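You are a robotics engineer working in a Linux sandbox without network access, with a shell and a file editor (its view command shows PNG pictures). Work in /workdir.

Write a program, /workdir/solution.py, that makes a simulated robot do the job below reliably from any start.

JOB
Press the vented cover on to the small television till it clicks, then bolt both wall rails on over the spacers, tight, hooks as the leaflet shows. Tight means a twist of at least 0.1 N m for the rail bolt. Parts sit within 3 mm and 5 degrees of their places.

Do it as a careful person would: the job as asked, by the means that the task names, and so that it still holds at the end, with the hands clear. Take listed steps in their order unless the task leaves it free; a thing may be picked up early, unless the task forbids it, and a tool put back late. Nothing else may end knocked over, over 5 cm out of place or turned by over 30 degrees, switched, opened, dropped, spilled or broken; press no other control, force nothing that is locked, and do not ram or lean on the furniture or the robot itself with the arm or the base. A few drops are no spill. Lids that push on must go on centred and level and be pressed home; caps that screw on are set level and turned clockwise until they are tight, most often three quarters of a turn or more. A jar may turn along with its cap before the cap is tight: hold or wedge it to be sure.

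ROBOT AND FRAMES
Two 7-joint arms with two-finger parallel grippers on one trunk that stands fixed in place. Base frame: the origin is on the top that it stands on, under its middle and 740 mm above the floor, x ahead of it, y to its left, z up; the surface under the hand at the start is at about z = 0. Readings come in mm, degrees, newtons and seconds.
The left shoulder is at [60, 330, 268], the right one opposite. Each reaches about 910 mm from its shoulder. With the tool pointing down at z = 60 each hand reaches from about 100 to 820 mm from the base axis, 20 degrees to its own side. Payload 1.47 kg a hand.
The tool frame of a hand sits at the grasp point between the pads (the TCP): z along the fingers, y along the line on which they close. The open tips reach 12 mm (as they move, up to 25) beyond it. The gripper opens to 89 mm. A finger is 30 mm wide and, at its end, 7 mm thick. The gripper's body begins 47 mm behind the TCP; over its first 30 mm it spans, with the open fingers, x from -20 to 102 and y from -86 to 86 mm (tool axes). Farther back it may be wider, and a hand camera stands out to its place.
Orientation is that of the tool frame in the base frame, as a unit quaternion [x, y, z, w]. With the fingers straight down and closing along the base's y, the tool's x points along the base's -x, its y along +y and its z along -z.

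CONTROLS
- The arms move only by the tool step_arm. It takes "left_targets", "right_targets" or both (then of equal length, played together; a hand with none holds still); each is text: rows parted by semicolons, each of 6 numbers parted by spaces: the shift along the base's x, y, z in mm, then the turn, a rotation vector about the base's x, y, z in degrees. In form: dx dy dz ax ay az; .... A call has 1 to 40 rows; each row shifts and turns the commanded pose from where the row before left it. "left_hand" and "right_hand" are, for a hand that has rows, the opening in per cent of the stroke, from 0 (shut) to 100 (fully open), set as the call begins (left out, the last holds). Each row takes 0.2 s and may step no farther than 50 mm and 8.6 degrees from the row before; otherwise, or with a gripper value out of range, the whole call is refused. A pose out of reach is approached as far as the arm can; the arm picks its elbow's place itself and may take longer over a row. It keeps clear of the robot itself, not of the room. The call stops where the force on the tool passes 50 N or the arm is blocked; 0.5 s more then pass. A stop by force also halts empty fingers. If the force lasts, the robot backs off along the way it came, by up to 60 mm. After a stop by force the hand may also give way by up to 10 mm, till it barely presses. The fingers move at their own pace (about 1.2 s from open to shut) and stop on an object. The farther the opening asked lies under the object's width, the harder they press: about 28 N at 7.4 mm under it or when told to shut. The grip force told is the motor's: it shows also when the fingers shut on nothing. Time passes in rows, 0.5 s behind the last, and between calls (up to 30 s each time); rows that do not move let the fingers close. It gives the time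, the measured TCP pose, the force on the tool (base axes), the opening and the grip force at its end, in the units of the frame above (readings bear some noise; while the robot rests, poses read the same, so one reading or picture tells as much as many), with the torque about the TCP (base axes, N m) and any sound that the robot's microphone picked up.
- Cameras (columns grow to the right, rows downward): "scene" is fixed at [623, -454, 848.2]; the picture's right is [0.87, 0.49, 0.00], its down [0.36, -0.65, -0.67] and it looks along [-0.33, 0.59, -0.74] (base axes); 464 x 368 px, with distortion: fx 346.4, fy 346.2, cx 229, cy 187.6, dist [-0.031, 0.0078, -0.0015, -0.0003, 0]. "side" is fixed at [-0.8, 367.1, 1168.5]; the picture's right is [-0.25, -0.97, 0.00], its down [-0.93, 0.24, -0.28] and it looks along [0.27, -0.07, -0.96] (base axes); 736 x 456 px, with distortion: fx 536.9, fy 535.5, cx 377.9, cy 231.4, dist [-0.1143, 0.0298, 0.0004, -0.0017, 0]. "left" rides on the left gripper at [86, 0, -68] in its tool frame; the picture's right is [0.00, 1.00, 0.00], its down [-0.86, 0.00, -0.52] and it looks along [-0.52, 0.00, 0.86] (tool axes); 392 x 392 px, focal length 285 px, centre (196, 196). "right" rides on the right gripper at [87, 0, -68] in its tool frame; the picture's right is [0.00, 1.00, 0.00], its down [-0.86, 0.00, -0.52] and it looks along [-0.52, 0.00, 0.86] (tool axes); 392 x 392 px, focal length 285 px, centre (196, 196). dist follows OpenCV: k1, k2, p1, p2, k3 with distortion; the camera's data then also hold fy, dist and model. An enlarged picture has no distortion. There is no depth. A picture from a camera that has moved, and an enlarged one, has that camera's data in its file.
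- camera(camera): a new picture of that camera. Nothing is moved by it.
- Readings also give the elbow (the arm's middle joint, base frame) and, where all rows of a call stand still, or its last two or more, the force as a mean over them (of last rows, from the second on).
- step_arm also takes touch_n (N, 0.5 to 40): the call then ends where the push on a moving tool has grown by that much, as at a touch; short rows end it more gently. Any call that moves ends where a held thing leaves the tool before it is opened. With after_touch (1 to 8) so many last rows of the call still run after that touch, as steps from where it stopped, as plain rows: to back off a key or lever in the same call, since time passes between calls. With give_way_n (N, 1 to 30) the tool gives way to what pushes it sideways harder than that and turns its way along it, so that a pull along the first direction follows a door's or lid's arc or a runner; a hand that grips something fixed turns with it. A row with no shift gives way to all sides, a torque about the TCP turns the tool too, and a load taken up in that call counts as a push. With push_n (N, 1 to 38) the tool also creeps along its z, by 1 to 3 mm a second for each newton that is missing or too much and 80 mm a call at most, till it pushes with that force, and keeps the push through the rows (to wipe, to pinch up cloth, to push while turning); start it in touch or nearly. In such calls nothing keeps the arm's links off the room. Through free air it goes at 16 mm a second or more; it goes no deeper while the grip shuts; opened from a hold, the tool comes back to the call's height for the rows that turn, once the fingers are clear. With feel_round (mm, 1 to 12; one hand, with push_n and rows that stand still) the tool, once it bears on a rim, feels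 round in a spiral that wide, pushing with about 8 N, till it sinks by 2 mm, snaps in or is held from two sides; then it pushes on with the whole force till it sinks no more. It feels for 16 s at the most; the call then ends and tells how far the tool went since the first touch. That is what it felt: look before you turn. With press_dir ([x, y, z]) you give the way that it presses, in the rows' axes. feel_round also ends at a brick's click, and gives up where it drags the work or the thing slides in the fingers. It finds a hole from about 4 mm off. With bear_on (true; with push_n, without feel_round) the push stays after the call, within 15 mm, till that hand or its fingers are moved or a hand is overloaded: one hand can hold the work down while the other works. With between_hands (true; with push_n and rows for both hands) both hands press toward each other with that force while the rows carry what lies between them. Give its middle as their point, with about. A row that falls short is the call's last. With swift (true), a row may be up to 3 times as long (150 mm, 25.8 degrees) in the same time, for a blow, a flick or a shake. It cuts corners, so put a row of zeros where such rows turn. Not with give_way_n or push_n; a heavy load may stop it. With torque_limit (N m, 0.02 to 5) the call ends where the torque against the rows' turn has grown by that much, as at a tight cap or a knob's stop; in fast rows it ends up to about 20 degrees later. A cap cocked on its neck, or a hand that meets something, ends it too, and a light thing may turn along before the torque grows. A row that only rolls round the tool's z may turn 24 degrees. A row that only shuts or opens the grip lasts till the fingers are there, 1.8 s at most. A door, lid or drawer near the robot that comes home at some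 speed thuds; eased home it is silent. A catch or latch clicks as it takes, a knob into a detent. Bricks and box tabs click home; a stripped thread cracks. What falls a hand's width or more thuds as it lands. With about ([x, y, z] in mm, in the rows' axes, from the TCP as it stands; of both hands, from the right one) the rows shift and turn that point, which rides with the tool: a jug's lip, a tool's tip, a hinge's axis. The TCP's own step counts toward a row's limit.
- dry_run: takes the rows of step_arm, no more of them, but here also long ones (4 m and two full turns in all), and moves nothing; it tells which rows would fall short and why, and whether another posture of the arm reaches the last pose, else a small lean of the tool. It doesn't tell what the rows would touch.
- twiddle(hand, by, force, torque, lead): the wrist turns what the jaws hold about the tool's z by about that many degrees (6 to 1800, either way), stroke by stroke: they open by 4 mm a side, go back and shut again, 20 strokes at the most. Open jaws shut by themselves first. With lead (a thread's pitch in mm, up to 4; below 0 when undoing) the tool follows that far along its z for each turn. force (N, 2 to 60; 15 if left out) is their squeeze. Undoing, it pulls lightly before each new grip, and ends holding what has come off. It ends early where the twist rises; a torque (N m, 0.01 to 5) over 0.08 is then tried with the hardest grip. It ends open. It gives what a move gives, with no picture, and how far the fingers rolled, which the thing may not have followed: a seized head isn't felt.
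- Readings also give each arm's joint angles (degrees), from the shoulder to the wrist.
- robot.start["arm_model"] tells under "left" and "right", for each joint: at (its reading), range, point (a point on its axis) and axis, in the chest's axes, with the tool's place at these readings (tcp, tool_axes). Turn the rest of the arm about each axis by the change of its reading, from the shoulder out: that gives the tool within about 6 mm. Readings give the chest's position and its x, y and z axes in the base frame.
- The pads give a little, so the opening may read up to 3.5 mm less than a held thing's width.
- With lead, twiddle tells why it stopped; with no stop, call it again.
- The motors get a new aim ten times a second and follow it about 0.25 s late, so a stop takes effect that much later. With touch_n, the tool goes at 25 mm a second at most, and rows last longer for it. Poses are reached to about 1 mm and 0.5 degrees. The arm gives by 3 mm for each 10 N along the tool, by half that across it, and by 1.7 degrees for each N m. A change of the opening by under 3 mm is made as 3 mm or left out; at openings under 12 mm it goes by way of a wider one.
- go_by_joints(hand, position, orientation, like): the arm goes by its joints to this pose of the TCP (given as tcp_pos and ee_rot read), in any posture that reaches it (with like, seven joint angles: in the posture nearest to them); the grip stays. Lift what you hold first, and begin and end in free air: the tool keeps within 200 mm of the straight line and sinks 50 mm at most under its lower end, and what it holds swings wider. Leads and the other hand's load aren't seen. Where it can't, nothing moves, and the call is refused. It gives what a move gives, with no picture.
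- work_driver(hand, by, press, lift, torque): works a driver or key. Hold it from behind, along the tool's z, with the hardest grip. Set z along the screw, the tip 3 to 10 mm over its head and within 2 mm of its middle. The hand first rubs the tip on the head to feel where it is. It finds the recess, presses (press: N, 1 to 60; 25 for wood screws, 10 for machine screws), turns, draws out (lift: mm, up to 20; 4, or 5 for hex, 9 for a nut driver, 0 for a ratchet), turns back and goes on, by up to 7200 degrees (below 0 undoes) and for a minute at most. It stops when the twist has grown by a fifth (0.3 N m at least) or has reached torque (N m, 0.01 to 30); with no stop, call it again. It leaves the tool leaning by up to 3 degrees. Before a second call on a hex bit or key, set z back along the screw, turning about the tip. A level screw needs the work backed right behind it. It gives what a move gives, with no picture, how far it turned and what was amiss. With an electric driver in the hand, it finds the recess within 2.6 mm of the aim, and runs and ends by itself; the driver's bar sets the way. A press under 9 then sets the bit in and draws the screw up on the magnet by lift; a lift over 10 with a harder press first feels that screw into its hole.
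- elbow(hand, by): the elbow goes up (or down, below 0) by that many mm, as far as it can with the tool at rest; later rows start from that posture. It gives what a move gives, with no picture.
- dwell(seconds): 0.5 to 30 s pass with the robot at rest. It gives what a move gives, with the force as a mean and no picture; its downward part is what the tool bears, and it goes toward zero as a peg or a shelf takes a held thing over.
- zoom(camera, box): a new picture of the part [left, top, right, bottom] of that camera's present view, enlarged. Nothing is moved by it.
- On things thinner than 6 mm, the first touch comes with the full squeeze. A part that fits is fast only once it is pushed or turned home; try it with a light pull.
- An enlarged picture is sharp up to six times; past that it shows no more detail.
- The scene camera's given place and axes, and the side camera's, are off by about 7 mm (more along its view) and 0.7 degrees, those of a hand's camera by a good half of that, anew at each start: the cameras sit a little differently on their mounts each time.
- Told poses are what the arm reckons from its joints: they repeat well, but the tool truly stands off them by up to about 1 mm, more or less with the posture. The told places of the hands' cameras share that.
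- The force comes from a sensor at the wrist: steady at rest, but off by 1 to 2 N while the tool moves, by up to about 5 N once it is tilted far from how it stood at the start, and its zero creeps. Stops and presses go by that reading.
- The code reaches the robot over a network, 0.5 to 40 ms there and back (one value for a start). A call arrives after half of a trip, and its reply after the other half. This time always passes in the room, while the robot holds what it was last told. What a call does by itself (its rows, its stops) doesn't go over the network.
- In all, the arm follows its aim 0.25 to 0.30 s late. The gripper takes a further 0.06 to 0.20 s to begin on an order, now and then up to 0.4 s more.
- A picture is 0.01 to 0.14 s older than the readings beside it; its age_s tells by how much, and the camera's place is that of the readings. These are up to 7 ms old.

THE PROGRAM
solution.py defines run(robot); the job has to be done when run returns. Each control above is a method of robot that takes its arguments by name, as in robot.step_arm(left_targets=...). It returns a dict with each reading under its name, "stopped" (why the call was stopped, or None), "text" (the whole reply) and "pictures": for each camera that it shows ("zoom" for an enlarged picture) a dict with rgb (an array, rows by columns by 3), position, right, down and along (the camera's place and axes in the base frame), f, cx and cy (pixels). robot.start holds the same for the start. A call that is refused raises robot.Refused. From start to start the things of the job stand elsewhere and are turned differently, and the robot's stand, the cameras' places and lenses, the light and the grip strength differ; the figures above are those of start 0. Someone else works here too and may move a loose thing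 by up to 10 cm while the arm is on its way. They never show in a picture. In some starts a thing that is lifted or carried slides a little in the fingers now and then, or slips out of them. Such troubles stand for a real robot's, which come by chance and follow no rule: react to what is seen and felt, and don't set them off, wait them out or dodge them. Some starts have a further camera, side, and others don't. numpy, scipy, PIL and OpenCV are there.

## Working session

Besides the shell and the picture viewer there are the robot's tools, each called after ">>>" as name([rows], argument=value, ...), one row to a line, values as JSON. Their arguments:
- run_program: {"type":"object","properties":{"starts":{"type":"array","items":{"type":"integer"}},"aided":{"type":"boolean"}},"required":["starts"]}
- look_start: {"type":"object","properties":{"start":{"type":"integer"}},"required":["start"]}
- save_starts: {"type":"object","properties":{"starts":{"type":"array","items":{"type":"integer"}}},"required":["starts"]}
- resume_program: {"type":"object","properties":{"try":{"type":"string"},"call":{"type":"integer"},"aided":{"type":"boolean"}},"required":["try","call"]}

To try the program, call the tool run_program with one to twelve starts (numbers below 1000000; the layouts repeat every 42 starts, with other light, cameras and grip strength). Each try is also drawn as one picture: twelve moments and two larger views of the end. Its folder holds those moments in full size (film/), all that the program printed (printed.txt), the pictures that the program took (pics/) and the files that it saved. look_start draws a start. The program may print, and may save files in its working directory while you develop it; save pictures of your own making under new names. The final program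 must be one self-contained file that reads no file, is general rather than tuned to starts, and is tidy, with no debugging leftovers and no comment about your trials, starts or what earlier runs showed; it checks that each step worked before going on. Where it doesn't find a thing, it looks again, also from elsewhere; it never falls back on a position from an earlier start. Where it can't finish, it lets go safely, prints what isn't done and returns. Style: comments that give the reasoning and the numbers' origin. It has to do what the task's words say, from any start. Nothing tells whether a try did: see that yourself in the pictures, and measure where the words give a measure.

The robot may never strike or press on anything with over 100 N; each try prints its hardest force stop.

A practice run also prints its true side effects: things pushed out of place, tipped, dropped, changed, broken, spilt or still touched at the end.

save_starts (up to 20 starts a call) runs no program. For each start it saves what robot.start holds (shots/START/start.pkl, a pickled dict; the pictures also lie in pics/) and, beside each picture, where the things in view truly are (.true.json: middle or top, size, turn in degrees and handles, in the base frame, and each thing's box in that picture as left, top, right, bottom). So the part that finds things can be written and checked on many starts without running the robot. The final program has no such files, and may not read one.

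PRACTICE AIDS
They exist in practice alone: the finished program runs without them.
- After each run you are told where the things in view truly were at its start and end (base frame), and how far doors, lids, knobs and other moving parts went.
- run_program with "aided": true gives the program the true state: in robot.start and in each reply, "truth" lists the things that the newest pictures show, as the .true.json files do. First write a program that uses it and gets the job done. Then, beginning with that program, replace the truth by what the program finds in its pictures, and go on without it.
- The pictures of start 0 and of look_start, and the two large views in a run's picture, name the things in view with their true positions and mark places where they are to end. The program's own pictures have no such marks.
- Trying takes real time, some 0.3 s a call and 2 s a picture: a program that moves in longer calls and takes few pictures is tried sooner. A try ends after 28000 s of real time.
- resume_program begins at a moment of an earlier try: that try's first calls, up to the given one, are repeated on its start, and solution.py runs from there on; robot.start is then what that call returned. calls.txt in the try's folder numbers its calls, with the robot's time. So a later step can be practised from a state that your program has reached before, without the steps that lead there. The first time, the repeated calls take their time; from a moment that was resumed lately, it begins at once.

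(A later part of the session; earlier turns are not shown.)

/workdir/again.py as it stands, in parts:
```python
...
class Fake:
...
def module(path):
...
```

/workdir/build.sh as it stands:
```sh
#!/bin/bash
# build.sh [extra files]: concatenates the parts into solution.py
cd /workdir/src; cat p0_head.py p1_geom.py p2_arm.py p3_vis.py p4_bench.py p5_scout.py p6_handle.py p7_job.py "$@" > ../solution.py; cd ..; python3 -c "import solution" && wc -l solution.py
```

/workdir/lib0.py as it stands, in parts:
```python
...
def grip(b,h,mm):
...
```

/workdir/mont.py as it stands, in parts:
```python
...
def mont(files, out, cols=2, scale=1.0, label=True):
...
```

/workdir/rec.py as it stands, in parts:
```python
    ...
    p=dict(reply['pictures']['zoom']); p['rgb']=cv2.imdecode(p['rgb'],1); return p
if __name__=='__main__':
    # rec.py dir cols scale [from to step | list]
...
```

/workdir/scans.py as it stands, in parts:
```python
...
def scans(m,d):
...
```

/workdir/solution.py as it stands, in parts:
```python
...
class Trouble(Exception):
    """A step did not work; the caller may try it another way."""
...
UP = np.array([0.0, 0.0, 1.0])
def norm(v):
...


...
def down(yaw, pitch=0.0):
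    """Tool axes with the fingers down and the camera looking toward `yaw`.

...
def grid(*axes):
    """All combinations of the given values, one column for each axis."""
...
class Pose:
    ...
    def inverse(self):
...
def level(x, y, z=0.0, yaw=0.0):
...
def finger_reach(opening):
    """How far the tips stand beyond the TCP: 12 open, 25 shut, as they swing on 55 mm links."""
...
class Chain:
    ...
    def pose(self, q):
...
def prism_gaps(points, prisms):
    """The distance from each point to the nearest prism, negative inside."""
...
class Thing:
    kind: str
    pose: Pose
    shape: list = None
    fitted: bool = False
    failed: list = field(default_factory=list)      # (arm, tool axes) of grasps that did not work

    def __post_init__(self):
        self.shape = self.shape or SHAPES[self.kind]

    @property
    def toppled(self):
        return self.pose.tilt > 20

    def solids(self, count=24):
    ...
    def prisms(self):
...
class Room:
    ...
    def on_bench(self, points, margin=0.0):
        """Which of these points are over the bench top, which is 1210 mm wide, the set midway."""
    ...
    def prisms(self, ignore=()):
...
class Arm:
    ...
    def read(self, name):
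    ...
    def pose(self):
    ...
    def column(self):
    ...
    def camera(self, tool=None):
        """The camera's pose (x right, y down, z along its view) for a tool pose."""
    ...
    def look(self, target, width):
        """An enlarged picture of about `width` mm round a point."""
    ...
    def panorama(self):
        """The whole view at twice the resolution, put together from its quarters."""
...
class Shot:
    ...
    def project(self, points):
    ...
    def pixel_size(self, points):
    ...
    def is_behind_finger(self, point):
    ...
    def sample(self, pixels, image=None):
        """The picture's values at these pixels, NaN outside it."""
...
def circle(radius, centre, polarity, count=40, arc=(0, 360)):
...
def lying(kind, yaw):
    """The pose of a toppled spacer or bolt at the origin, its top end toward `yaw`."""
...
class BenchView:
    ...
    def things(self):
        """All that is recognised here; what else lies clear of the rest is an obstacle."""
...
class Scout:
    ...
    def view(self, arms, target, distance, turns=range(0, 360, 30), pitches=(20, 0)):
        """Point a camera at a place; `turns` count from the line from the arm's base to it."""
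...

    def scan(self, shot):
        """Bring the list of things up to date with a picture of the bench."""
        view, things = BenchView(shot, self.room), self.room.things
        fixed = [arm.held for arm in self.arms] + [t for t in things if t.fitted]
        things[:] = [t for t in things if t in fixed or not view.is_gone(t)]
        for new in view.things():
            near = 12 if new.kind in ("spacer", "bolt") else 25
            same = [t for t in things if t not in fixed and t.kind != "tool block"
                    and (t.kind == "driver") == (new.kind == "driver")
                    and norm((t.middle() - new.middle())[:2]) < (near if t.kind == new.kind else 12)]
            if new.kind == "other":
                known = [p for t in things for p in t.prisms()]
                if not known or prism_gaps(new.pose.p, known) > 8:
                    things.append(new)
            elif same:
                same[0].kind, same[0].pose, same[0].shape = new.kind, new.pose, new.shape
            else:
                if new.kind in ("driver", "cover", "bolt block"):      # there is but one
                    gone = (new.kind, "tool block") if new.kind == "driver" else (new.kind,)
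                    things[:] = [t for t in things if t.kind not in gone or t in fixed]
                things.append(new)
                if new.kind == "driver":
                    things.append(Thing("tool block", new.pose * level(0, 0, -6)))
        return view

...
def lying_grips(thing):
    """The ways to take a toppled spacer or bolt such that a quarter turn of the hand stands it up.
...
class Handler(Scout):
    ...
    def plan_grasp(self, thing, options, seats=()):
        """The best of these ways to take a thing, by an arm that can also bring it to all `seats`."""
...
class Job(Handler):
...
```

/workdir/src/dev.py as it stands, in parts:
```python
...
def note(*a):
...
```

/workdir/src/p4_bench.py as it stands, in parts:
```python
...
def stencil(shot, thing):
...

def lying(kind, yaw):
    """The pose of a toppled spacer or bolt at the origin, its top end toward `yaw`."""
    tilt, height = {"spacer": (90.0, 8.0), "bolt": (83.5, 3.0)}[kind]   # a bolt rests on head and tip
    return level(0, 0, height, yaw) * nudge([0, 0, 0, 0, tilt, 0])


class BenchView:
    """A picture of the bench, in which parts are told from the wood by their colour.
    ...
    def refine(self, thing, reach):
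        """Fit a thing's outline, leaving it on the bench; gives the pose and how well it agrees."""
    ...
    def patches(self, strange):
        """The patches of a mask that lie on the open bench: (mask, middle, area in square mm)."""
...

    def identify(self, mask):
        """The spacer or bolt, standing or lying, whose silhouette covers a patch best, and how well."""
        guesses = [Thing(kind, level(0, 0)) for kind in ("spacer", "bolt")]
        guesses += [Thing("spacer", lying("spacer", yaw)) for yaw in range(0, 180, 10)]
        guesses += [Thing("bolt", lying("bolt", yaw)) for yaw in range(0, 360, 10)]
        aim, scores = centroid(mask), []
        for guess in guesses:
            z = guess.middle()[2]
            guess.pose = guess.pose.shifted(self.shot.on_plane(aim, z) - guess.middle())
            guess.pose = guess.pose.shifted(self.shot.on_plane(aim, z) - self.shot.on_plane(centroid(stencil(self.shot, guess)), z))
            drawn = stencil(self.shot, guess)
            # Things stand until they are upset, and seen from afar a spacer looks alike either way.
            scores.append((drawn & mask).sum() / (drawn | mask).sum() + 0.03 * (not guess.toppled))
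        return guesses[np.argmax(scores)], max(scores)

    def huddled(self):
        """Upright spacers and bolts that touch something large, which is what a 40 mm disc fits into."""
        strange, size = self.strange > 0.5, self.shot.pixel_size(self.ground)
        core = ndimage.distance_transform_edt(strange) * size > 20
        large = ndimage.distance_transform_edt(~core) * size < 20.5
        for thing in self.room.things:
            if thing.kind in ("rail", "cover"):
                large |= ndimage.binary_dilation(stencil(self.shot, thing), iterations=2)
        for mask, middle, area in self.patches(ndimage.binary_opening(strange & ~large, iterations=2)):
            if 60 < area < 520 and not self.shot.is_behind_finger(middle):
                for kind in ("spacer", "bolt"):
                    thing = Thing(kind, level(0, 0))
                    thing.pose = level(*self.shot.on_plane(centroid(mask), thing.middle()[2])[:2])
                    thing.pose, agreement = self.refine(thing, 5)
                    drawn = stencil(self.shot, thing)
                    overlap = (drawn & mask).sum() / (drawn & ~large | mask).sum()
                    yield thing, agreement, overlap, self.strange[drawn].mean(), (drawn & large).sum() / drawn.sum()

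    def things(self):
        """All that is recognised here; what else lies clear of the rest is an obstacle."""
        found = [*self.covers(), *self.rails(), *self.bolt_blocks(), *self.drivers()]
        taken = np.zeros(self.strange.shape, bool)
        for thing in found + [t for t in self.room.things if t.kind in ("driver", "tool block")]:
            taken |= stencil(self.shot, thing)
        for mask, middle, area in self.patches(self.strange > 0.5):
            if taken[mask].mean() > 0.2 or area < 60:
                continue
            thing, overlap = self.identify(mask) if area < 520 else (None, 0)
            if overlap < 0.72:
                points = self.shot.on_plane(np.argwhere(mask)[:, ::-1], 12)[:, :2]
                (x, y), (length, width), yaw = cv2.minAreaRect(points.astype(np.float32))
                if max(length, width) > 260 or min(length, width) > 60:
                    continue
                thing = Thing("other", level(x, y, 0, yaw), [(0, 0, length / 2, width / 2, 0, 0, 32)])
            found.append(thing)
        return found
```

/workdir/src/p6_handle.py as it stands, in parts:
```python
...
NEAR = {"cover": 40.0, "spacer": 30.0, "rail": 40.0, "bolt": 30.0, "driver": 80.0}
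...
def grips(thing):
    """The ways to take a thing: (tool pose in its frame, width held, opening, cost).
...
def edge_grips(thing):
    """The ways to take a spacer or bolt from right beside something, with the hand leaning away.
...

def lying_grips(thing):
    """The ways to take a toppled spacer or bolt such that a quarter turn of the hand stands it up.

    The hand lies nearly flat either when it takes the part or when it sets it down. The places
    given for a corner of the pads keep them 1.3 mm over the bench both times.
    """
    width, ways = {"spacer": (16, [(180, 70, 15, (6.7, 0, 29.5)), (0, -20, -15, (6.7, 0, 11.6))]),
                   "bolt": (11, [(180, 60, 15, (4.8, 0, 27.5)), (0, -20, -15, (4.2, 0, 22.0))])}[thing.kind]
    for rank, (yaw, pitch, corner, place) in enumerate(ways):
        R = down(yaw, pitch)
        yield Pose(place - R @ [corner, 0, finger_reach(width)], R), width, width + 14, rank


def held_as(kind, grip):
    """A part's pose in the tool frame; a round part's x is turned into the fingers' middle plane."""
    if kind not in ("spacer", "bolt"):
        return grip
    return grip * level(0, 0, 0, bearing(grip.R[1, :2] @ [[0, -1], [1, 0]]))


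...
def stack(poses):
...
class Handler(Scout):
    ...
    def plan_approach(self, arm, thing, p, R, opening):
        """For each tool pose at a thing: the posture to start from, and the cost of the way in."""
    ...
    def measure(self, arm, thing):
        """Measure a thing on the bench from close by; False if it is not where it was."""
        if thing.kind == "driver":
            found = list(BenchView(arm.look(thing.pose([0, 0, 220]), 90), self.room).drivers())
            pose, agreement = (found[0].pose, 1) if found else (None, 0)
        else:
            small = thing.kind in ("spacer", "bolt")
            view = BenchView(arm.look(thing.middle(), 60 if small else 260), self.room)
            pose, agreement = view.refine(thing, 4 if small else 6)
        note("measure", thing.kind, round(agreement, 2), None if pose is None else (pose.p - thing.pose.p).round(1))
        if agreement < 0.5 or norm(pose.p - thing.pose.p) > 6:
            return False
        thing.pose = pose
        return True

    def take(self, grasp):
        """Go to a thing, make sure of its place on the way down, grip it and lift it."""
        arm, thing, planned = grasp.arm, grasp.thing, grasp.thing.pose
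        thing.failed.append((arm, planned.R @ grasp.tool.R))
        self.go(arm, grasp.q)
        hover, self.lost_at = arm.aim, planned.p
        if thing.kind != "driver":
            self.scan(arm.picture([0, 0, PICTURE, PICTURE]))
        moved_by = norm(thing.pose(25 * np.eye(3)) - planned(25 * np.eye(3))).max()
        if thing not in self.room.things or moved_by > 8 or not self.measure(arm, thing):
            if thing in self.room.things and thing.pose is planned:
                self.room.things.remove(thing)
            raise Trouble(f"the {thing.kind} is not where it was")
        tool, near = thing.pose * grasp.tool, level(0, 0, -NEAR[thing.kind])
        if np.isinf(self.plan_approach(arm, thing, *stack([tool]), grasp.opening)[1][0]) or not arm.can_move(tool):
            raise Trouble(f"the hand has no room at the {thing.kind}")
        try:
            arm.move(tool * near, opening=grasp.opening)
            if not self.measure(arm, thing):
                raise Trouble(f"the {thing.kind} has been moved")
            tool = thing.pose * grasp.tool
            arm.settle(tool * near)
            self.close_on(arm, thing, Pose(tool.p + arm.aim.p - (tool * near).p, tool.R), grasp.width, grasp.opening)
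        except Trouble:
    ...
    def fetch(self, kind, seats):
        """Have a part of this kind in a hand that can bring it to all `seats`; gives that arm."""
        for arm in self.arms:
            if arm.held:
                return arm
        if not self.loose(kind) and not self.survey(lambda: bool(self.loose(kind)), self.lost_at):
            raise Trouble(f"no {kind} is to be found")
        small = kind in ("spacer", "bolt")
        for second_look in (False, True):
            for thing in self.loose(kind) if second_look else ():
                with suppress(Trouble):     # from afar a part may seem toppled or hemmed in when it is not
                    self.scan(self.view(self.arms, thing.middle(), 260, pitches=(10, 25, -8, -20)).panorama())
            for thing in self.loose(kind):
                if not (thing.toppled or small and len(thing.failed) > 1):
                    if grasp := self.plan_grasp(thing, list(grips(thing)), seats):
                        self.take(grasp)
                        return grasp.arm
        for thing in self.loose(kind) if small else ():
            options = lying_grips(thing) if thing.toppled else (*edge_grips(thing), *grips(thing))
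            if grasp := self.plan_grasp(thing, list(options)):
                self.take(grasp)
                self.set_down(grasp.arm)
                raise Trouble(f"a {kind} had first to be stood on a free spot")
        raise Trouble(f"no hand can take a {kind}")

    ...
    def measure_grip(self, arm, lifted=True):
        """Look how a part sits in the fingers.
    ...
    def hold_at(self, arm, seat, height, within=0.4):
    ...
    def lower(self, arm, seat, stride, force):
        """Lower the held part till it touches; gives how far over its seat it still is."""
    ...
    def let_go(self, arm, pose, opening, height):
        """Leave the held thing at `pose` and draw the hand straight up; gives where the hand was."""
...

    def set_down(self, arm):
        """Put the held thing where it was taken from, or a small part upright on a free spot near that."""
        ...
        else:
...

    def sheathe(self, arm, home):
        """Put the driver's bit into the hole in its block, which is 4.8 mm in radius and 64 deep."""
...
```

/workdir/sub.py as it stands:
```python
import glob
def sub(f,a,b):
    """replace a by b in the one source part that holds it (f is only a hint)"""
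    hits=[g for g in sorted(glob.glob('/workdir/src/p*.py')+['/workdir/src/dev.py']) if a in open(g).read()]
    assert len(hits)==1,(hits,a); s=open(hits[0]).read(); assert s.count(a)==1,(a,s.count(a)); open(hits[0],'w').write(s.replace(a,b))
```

View /workdir/v/a.png

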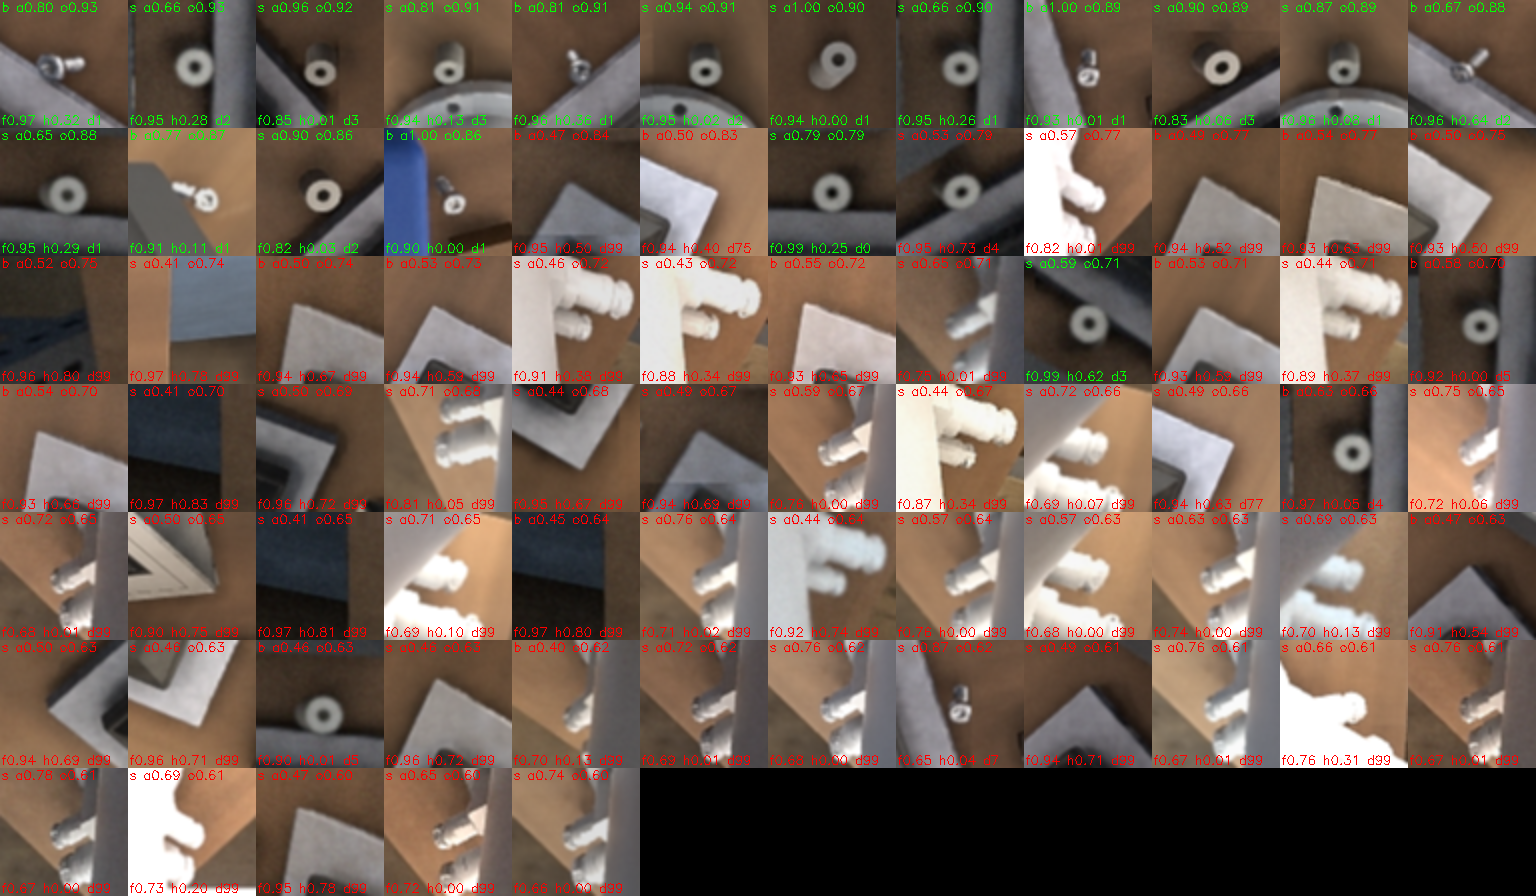

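```bash
cd /workdir && cat > /tmp/t_ly.py <<'EOF'
import sys,time; sys.path.insert(0,'/workdir')
import numpy as np
from again import *
m=module('solution.py'); m.note=lambda *a:None
f=Fake('runs/025_start126',0); job=m.Job(f); job.room.tv=m.level(350,60,0,0); job.room.surveyed=True
for kind in ('spacer','bolt'):
  for xy in ((251,-438),(400,-400),(500,-300),(120,-120),(350,500),(500,450),(120,100),(250,600)):
    row=[]
    for yaw in range(0,360,30):
        t=m.Thing(kind,m.level(*xy)*m.lying(kind,yaw)); job.room.things[:]=[t]; s=''
        for o in m.lying_grips(t):
            g=job.plan_grasp(t,[o]); s+=g.arm.side[0] if g else '-'
        row.append(s)
    print(kind,xy,' '.join(row))
for kind in ('spacer','bolt'):
    t=m.Thing(kind,m.lying(kind,0))
    for tool,*_ in m.lying_grips(t):
        w=t.pose*tool; print(kind,'world pitch',round(np.degrees(np.arcsin(w.R[2,0]))),'yaw',round(w.yaw),'tcp',w.p.round(1),'| upright pitch',round(np.degrees(np.arcsin(tool.R[2,0]))))
EOF
python3 /tmp/t_ly.py
```

```text
spacer (251, -438) rr rr rr -r -- -- -- -r rr rr rr rr
spacer (400, -400) r- r- r- rr rr r- r- rr rr rr rr r-
spacer (500, -300) r- r- -- l- r- ll r- rr rr rr rr r-
spacer (120, -120) -- -- r- r- -- -- r- -r -- -- -r r-
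spacer (350, 500) l- l- l- l- l- ll ll l- ll l- ll l-
spacer (500, 450) l- l- l- l- l- ll l- l- l- l- l- l-
spacer (120, 100) -- -- -- -- -- -l l- -- -- l- l- --
spacer (250, 600) ll ll -- -- -- l- ll l- l- ll ll ll
bolt (251, -438) rr rr rr -r -- -- -- -r rr rr rr rr
bolt (400, -400) r- r- r- rr rl r- r- rr rr rr rr rr
bolt (500, -300) r- r- -- -- r- ll r- rr rr rr rr r-
bolt (120, -120) -- -- r- r- -- -- rr -r -- -- -r r-
bolt (350, 500) ll ll ll l- l- ll ll l- ll ll ll l-
bolt (500, 450) l- l- l- ll l- ll ll ll ll l- l- l-
bolt (120, 100) -- -- -- -- -- -l l- -- -- l- l- --
bolt (250, 600) ll ll -- -- -- l- ll ll l- ll ll ll
spacer world pitch -20 yaw 0 tcp [24.   0.  29.9] | upright pitch 70
spacer world pitch 70 yaw 180 tcp [30.   0.  23.9] | upright pitch -20
bolt world pitch -23 yaw 0 tcp [24.   0.  30.2] | upright pitch 60
bolt world pitch 63 yaw 180 tcp [37.9  0.  25.8] | upright pitch -20
```

```bash
cd /workdir && python3 - <<'EOF'
from sub import sub
s=open('src/p4_bench.py').read()
a=s.index('    def huddled(self):'); b=s.index('    def things(self):')
s=s[:a]+'''    def huddled(self):
        """Spacers and bolts that touch something large, which is what a 40 mm disc fits into."""
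        strange, size = self.strange > 0.5, self.shot.pixel_size(self.ground)
        core = ndimage.distance_transform_edt(strange) * size > 20
        large = core.any() & (ndimage.distance_transform_edt(~core) * size < 20.5)
        for thing in self.room.things:
            if thing.kind in ("rail", "cover"):
                large |= ndimage.binary_dilation(stencil(self.shot, thing), iterations=2)
        beside = ndimage.binary_dilation(large, iterations=3)
        for mask, middle, area in self.patches(ndimage.binary_opening(strange & ~large, iterations=2)):
            if 60 < area < 520 and beside[mask].any() and not self.shot.is_behind_finger(middle):
                thing, _ = self.identify(mask, large)
                thing.pose, agreement = self.refine(thing, 4)
                # The corner of a box passes one of these two tests at most.
                if agreement > 0.62 and overlap(stencil(self.shot, thing) & ~large, mask) > 0.8:
                    yield thing

'''+s[b:]
open('src/p4_bench.py','w').write(s)
sub('','''def lying(kind, yaw):''','''def overlap(mask, other):
    return (mask & other).sum() / (mask | other).sum()


def lying(kind, yaw):''')
sub('','''    def identify(self, mask):
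        """The spacer or bolt, standing or lying, whose silhouette covers a patch best, and how well."""''',
'''    def bore(self, thing):
        """From -1 to 1: how clearly a spacer's dark bore shows where it should; 0 if seen edge-on."""
        eye = thing.pose.inverse()(self.shot.camera.p) - 7 * UP
        if thing.kind != "spacer" or abs(eye[2]) < 0.3 * norm(eye):
            return 0.0
        rings = thing.pose([circle(radius, 14 * UP * (eye[2] > 0), 0)[:, :3] for radius in (1.5, 5.6)])
        hole, face = self.shot.sample(self.shot.project(rings), self.logs[..., 1]).mean(1)
        return np.clip(np.nan_to_num((face - hole) / 0.1 - 1), -1, 1)

    def identify(self, mask, hidden=np.False_):
        """The spacer or bolt, standing or lying, whose silhouette covers a patch best, and how well."""''')
sub('','''            drawn = stencil(self.shot, guess)
            # Things stand until they are upset, and seen from afar a spacer looks alike either way.
            scores.append((drawn & mask).sum() / (drawn | mask).sum() + 0.03 * (not guess.toppled))
''','''            # Things stand until they are upset, and a spacer's outline is much alike either way.
            scores.append(overlap(stencil(self.shot, guess) & ~hidden, mask)
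                          + 0.03 * (not guess.toppled) + 0.05 * self.bore(guess))
''')
sub('','''            thing, overlap = self.identify(mask) if area < 520 else (None, 0)
            if overlap < 0.72:''','''            thing, score = self.identify(mask) if area < 520 else (None, 0)
            if score < 0.72:''')
sub('','''            found.append(thing)
        return found
''','''            found.append(thing)
        return found + [thing for thing in self.huddled() if not taken[stencil(self.shot, thing)].all()]
''')
sub('','''    fitted: bool = False
''','''    fitted: bool = False
    certain: bool = False                           # told by a close-up, which outranks wide views
''')
sub('','''    def scan(self, shot):
        """Bring the list of things up to date with a picture of the bench."""''','''    def scan(self, shot, close_up=False):
        """Bring the list of things up to date with a picture of the bench."""''')
sub('','''            elif same:
                same[0].kind, same[0].pose, same[0].shape = new.kind, new.pose, new.shape
            else:
''','''            elif same:
                old = same[0]
                if close_up or not old.certain or norm((old.middle() - new.middle())[:2]) > 5:
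                    old.kind, old.pose, old.shape, old.certain = new.kind, new.pose, new.shape, close_up
            else:
''')
sub('','''        for new in view.things():
            near =''','''        for new in view.things():
            new.certain = close_up
            near =''')
sub('','''            pose, agreement = view.refine(thing, 4 if small else 6)
        note("measure", thing.kind, round(agreement, 2), None if pose is None else (pose.p - thing.pose.p).round(1))
        if agreement < 0.5 or norm(pose.p - thing.pose.p) > 6:
            return False
        thing.pose = pose
        return True
''','''            pose, agreement = view.refine(thing, 4 if small else 6)
            note("bore", round(view.bore(replace(thing, pose=pose)), 2), round(agreement, 2))
            if view.bore(replace(thing, pose=pose)) < -0.5:      # it does not stand or lie as it seemed to
                agreement = 0
        note("measure", thing.kind, round(agreement, 2), None if pose is None else (pose.p - thing.pose.p).round(1))
        if agreement < 0.5 or norm(pose.p - thing.pose.p) > 6:
            return False
        thing.pose = pose
        return True
''')
sub('','''        if thing not in self.room.things or moved_by > 8 or not self.measure(arm, thing):
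            if thing in self.room.things and thing.pose is planned:
                self.room.things.remove(thing)
            raise Trouble''','''        if thing not in self.room.things or moved_by > 8 or not self.measure(arm, thing):
            seen = thing.pose
            if thing.kind in ("spacer", "bolt"):
                self.scan(arm.look(thing.middle(), 80), close_up=True)
            if thing in self.room.things and thing.pose is seen is planned:
                self.room.things.remove(thing)
            raise Trouble''')
sub('','''                    self.scan(self.view(self.arms, thing.middle(), 260, pitches=(10, 25, -8, -20)).panorama())
''','''                    arm = self.view(self.arms, thing.middle(), 260, pitches=(10, 25, -8, -20))
                    self.scan(arm.panorama())
                    if small:
                        self.scan(arm.look(thing.middle(), 80), close_up=True)
''')
# lying grips, and laying down
s=open('src/p6_handle.py').read()
a=s.index('def lying_grips(thing):'); b=s.index('def held_as')
s=s[:a]+'''def righting_grips(thing):
    """The ways to take a toppled spacer or bolt such that a quarter turn of the hand stands it up.

    The hand lies nearly flat either when it takes the part or when it sets it down. The places
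    given for a corner of the pads keep them 1.3 mm over the bench both times.
    """
    width, ways = {"spacer": (16, [(180, 70, 15, (6.7, 0, 29.5)), (0, -20, -15, (6.7, 0, 11.6))]),
                   "bolt": (11, [(180, 60, 15, (4.8, 0, 27.5)), (0, -20, -15, (4.2, 0, 22.0))])}[thing.kind]
    for rank, (yaw, pitch, corner, place) in enumerate(ways):
        R = down(yaw, pitch)
        yield Pose(place - R @ [corner, 0, finger_reach(width)], R), width, width + 14, rank


def lying_grips(thing):
    """The ways to take a toppled spacer or bolt only to lay it where there is room to stand it up."""
    width, thickest = {"spacer": (16, 7), "bolt": (11, 24)}[thing.kind]
    for yaw, pitch in zip(*grid([0, 180], [0, 15, -15, 30, -30, 45])):
        R = down(yaw, pitch)
        on_pad = [-np.sign(pitch) * 12, 0, finger_reach(width)]
        tool = Pose([thickest, 0, 1.3 + 3 * abs(R[2, 0])] - R @ on_pad, R)
        yield lying(thing.kind, 0).inverse() * tool, width, width + 10, 10 + abs(pitch) / 8


'''+s[b:]
a=s.index('    def set_down(self, arm):'); b=s.index('    def sheathe')
s=s[:a]+'''    def resting_places(self, arm):
        """Poses in which the held thing could be left, the best first.

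        That is where it was taken from, but for a small part a free spot: upright if the grip
        allows it, else lying such that it can then be stood up.
        """
        thing = arm.held
        if thing.kind not in ("spacer", "bolt"):
            yield arm.home
            return
        spots = arm.home.p * [1, 1, 0] + np.column_stack(grid(*[range(-400, 401, 50)] * 2, [0]))
        room = np.minimum(prism_gaps(spots, self.room.prisms([thing])),
                          prism_gaps(spots, arm.column() + arm.other.column()) - 55)
        usable = self.room.on_bench(spots, 80) & (spots[:, 0] > 100) & (room > 45)
        spots = spots[usable][np.argsort((norm(spots - arm.home.p) - 2 * room.clip(0, 120))[usable])]
        yield from (level(*spot) for spot in spots[:16])
        for spot in spots[:6] if thing.toppled else ():
            for yaw in range(0, 360, 45):
                place = level(*spot) * lying(thing.kind, yaw)
                if self.plan_grasp(replace(thing, pose=place), list(righting_grips(thing))):
                    yield place

    def set_down(self, arm):
        """Put the held thing on the bench, or the driver into its block."""
        thing, opening = arm.held, arm.width + 12
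        spins = range(0, 360, 30) if thing.kind in ("spacer", "bolt") else [0]
        for rest in self.resting_places(arm):
            places = [rest * level(0, 0, 0, yaw) for yaw in spins if rest.tilt < 20 or yaw % 180 == 0]
            q, costs = self.plan_approach(arm, thing, *stack([place * arm.grip.inverse() for place in places]), opening)
            if costs.min() < 8:
                break
        else:
            raise Trouble(f"the {thing.kind} cannot be set down")
        place = places[costs.argmin()]
        self.go(arm, q[costs.argmin()])
        self.measure_grip(arm)
        if thing.kind == "driver":
            rest = self.sheathe(arm, place)
        else:
            self.hold_at(arm, place, 15, within=2)
            self.lower(arm, place, 1, 2.5)
        thing.failed.clear()
        thing.certain = False
        self.let_go(arm, rest, opening, NEAR[thing.kind] + 20)

'''+s[b:]
open('src/p6_handle.py','w').write(s)
sub('','''            options = lying_grips(thing) if thing.toppled else (*edge_grips(thing), *grips(thing))
            if grasp := self.plan_grasp(thing, list(options)):''','''            ways = (righting_grips, lying_grips) if thing.toppled else (edge_grips, grips)
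            if grasp := self.plan_grasp(thing, [option for way in ways for option in way(thing)]):''')
sub('','had first to be stood on a free spot','had first to be moved to a free spot')
sub('','if costs.min() < 8:','if np.isfinite(costs.min()):')
EOF
./build.sh dev.py
cat > /tmp/det.py <<'EOF'
"""detection of small parts over all recorded scans: phantoms, wrong kinds, misses"""
import sys,pickle; sys.path.insert(0,'/workdir')
import numpy as np,cv2,again as A
from scans import scans
m=A.module('solution.py')
def go(d):
    out=[]; good=0
    for n,shot,room,T in scans(m,d):
        for t in T:
            if t['kind'] in('rail','cover'): room.things.append(m.Thing(t['kind'],m.level(*t['centre'][:2],t['foot_top_z'][0],t['yaw']+90)))
        v=m.BenchView(shot,room); v.covers=v.rails=v.bolt_blocks=lambda:()
        for th in v.things():
            if th.kind not in('spacer','bolt'): continue
            dist,t=min(((np.hypot(*(th.middle()-t['centre'])[:2]),t) for t in T if t['kind'] in('spacer','bolt')),default=(999,None),key=lambda r:r[0])
            if dist<7 and t['kind']==th.kind and (45<t['tilt']<135)==th.toppled: good+=1; continue
            u,w=shot.project(th.middle()).astype(int); crop=cv2.getRectSubPix(shot.rgb.clip(0,255).astype(np.uint8),(64,64),(int(u),int(w)))
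            im=cv2.resize(crop[...,::-1],(128,128)); cv2.putText(im,f'{th.kind[0]}{"L"*th.toppled} d{min(dist,99):.0f} {len(shot.rgb)}',(1,11),0,.42,(0,255,255),1); cv2.putText(im,f'{d[5:8]}_{d[14:]} {n}',(1,124),0,.42,(0,255,255),1); out.append(im)
    return out,good
if __name__=='__main__':
    from multiprocessing import Pool
    from mont import mont
    with Pool(2) as p: R=p.map(go,sys.argv[1:],1)
    ims=[i for o,_ in R for i in o]; print('good',sum(g for _,g in R),'odd',len(ims)); mont(ims[:96],'v/a.png',12,1.0)
EOF
time OMP_NUM_THREADS=1 python3 /tmp/det.py runs/021_* runs/025_* runs/028_* runs/029_*
```

```text
1980 solution.py
good 1479 odd 67
real	5m50.924s
user	9m15.698s
sys	0m5.259s
```

View /workdir/v/a.png

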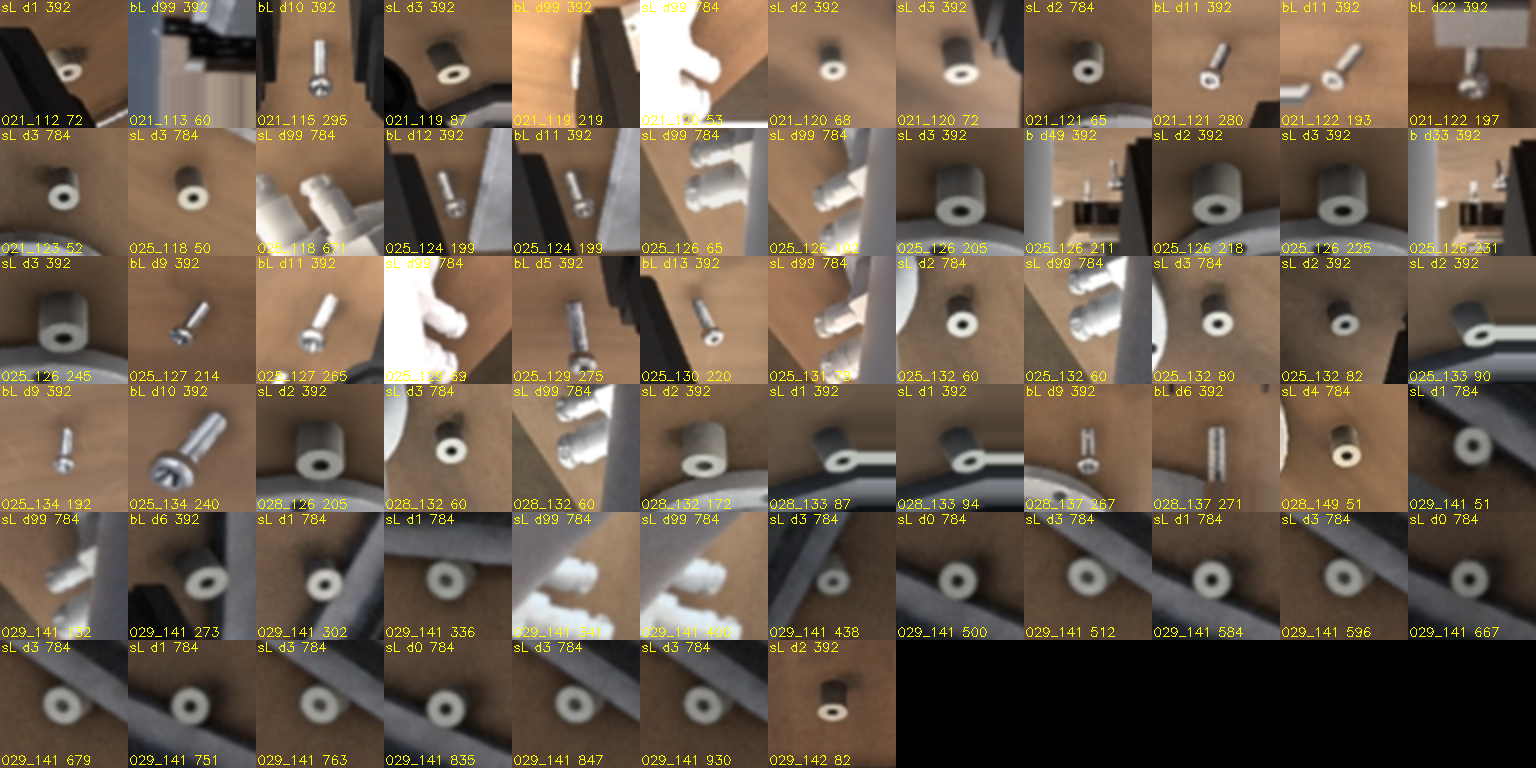

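```bash
cd /workdir && ls && wc -l src/*.py
```

```text
again.py
build.sh
inhand.py
kin.py
lib0.py
log.py
mont.py
pano.py
pics
rec.py
replay.py
runs
scans.py
shots
showlog.py
solution.py
src
src_bak_0410
src_old1
start0
sub.py
summ.py
surv.py
truths.py
v
vis.py
    47 src/dev.py
    26 src/p0_head.py
   219 src/p1_geom.py
   353 src/p2_arm.py
   259 src/p3_vis.py
   235 src/p4_bench.py
   190 src/p5_scout.py
   412 src/p6_handle.py
   239 src/p7_job.py
    45 src/x_collect.py
    19 src/x_drop.py
    29 src/x_dry.py
    12 src/x_twist.py
  2085 total
```

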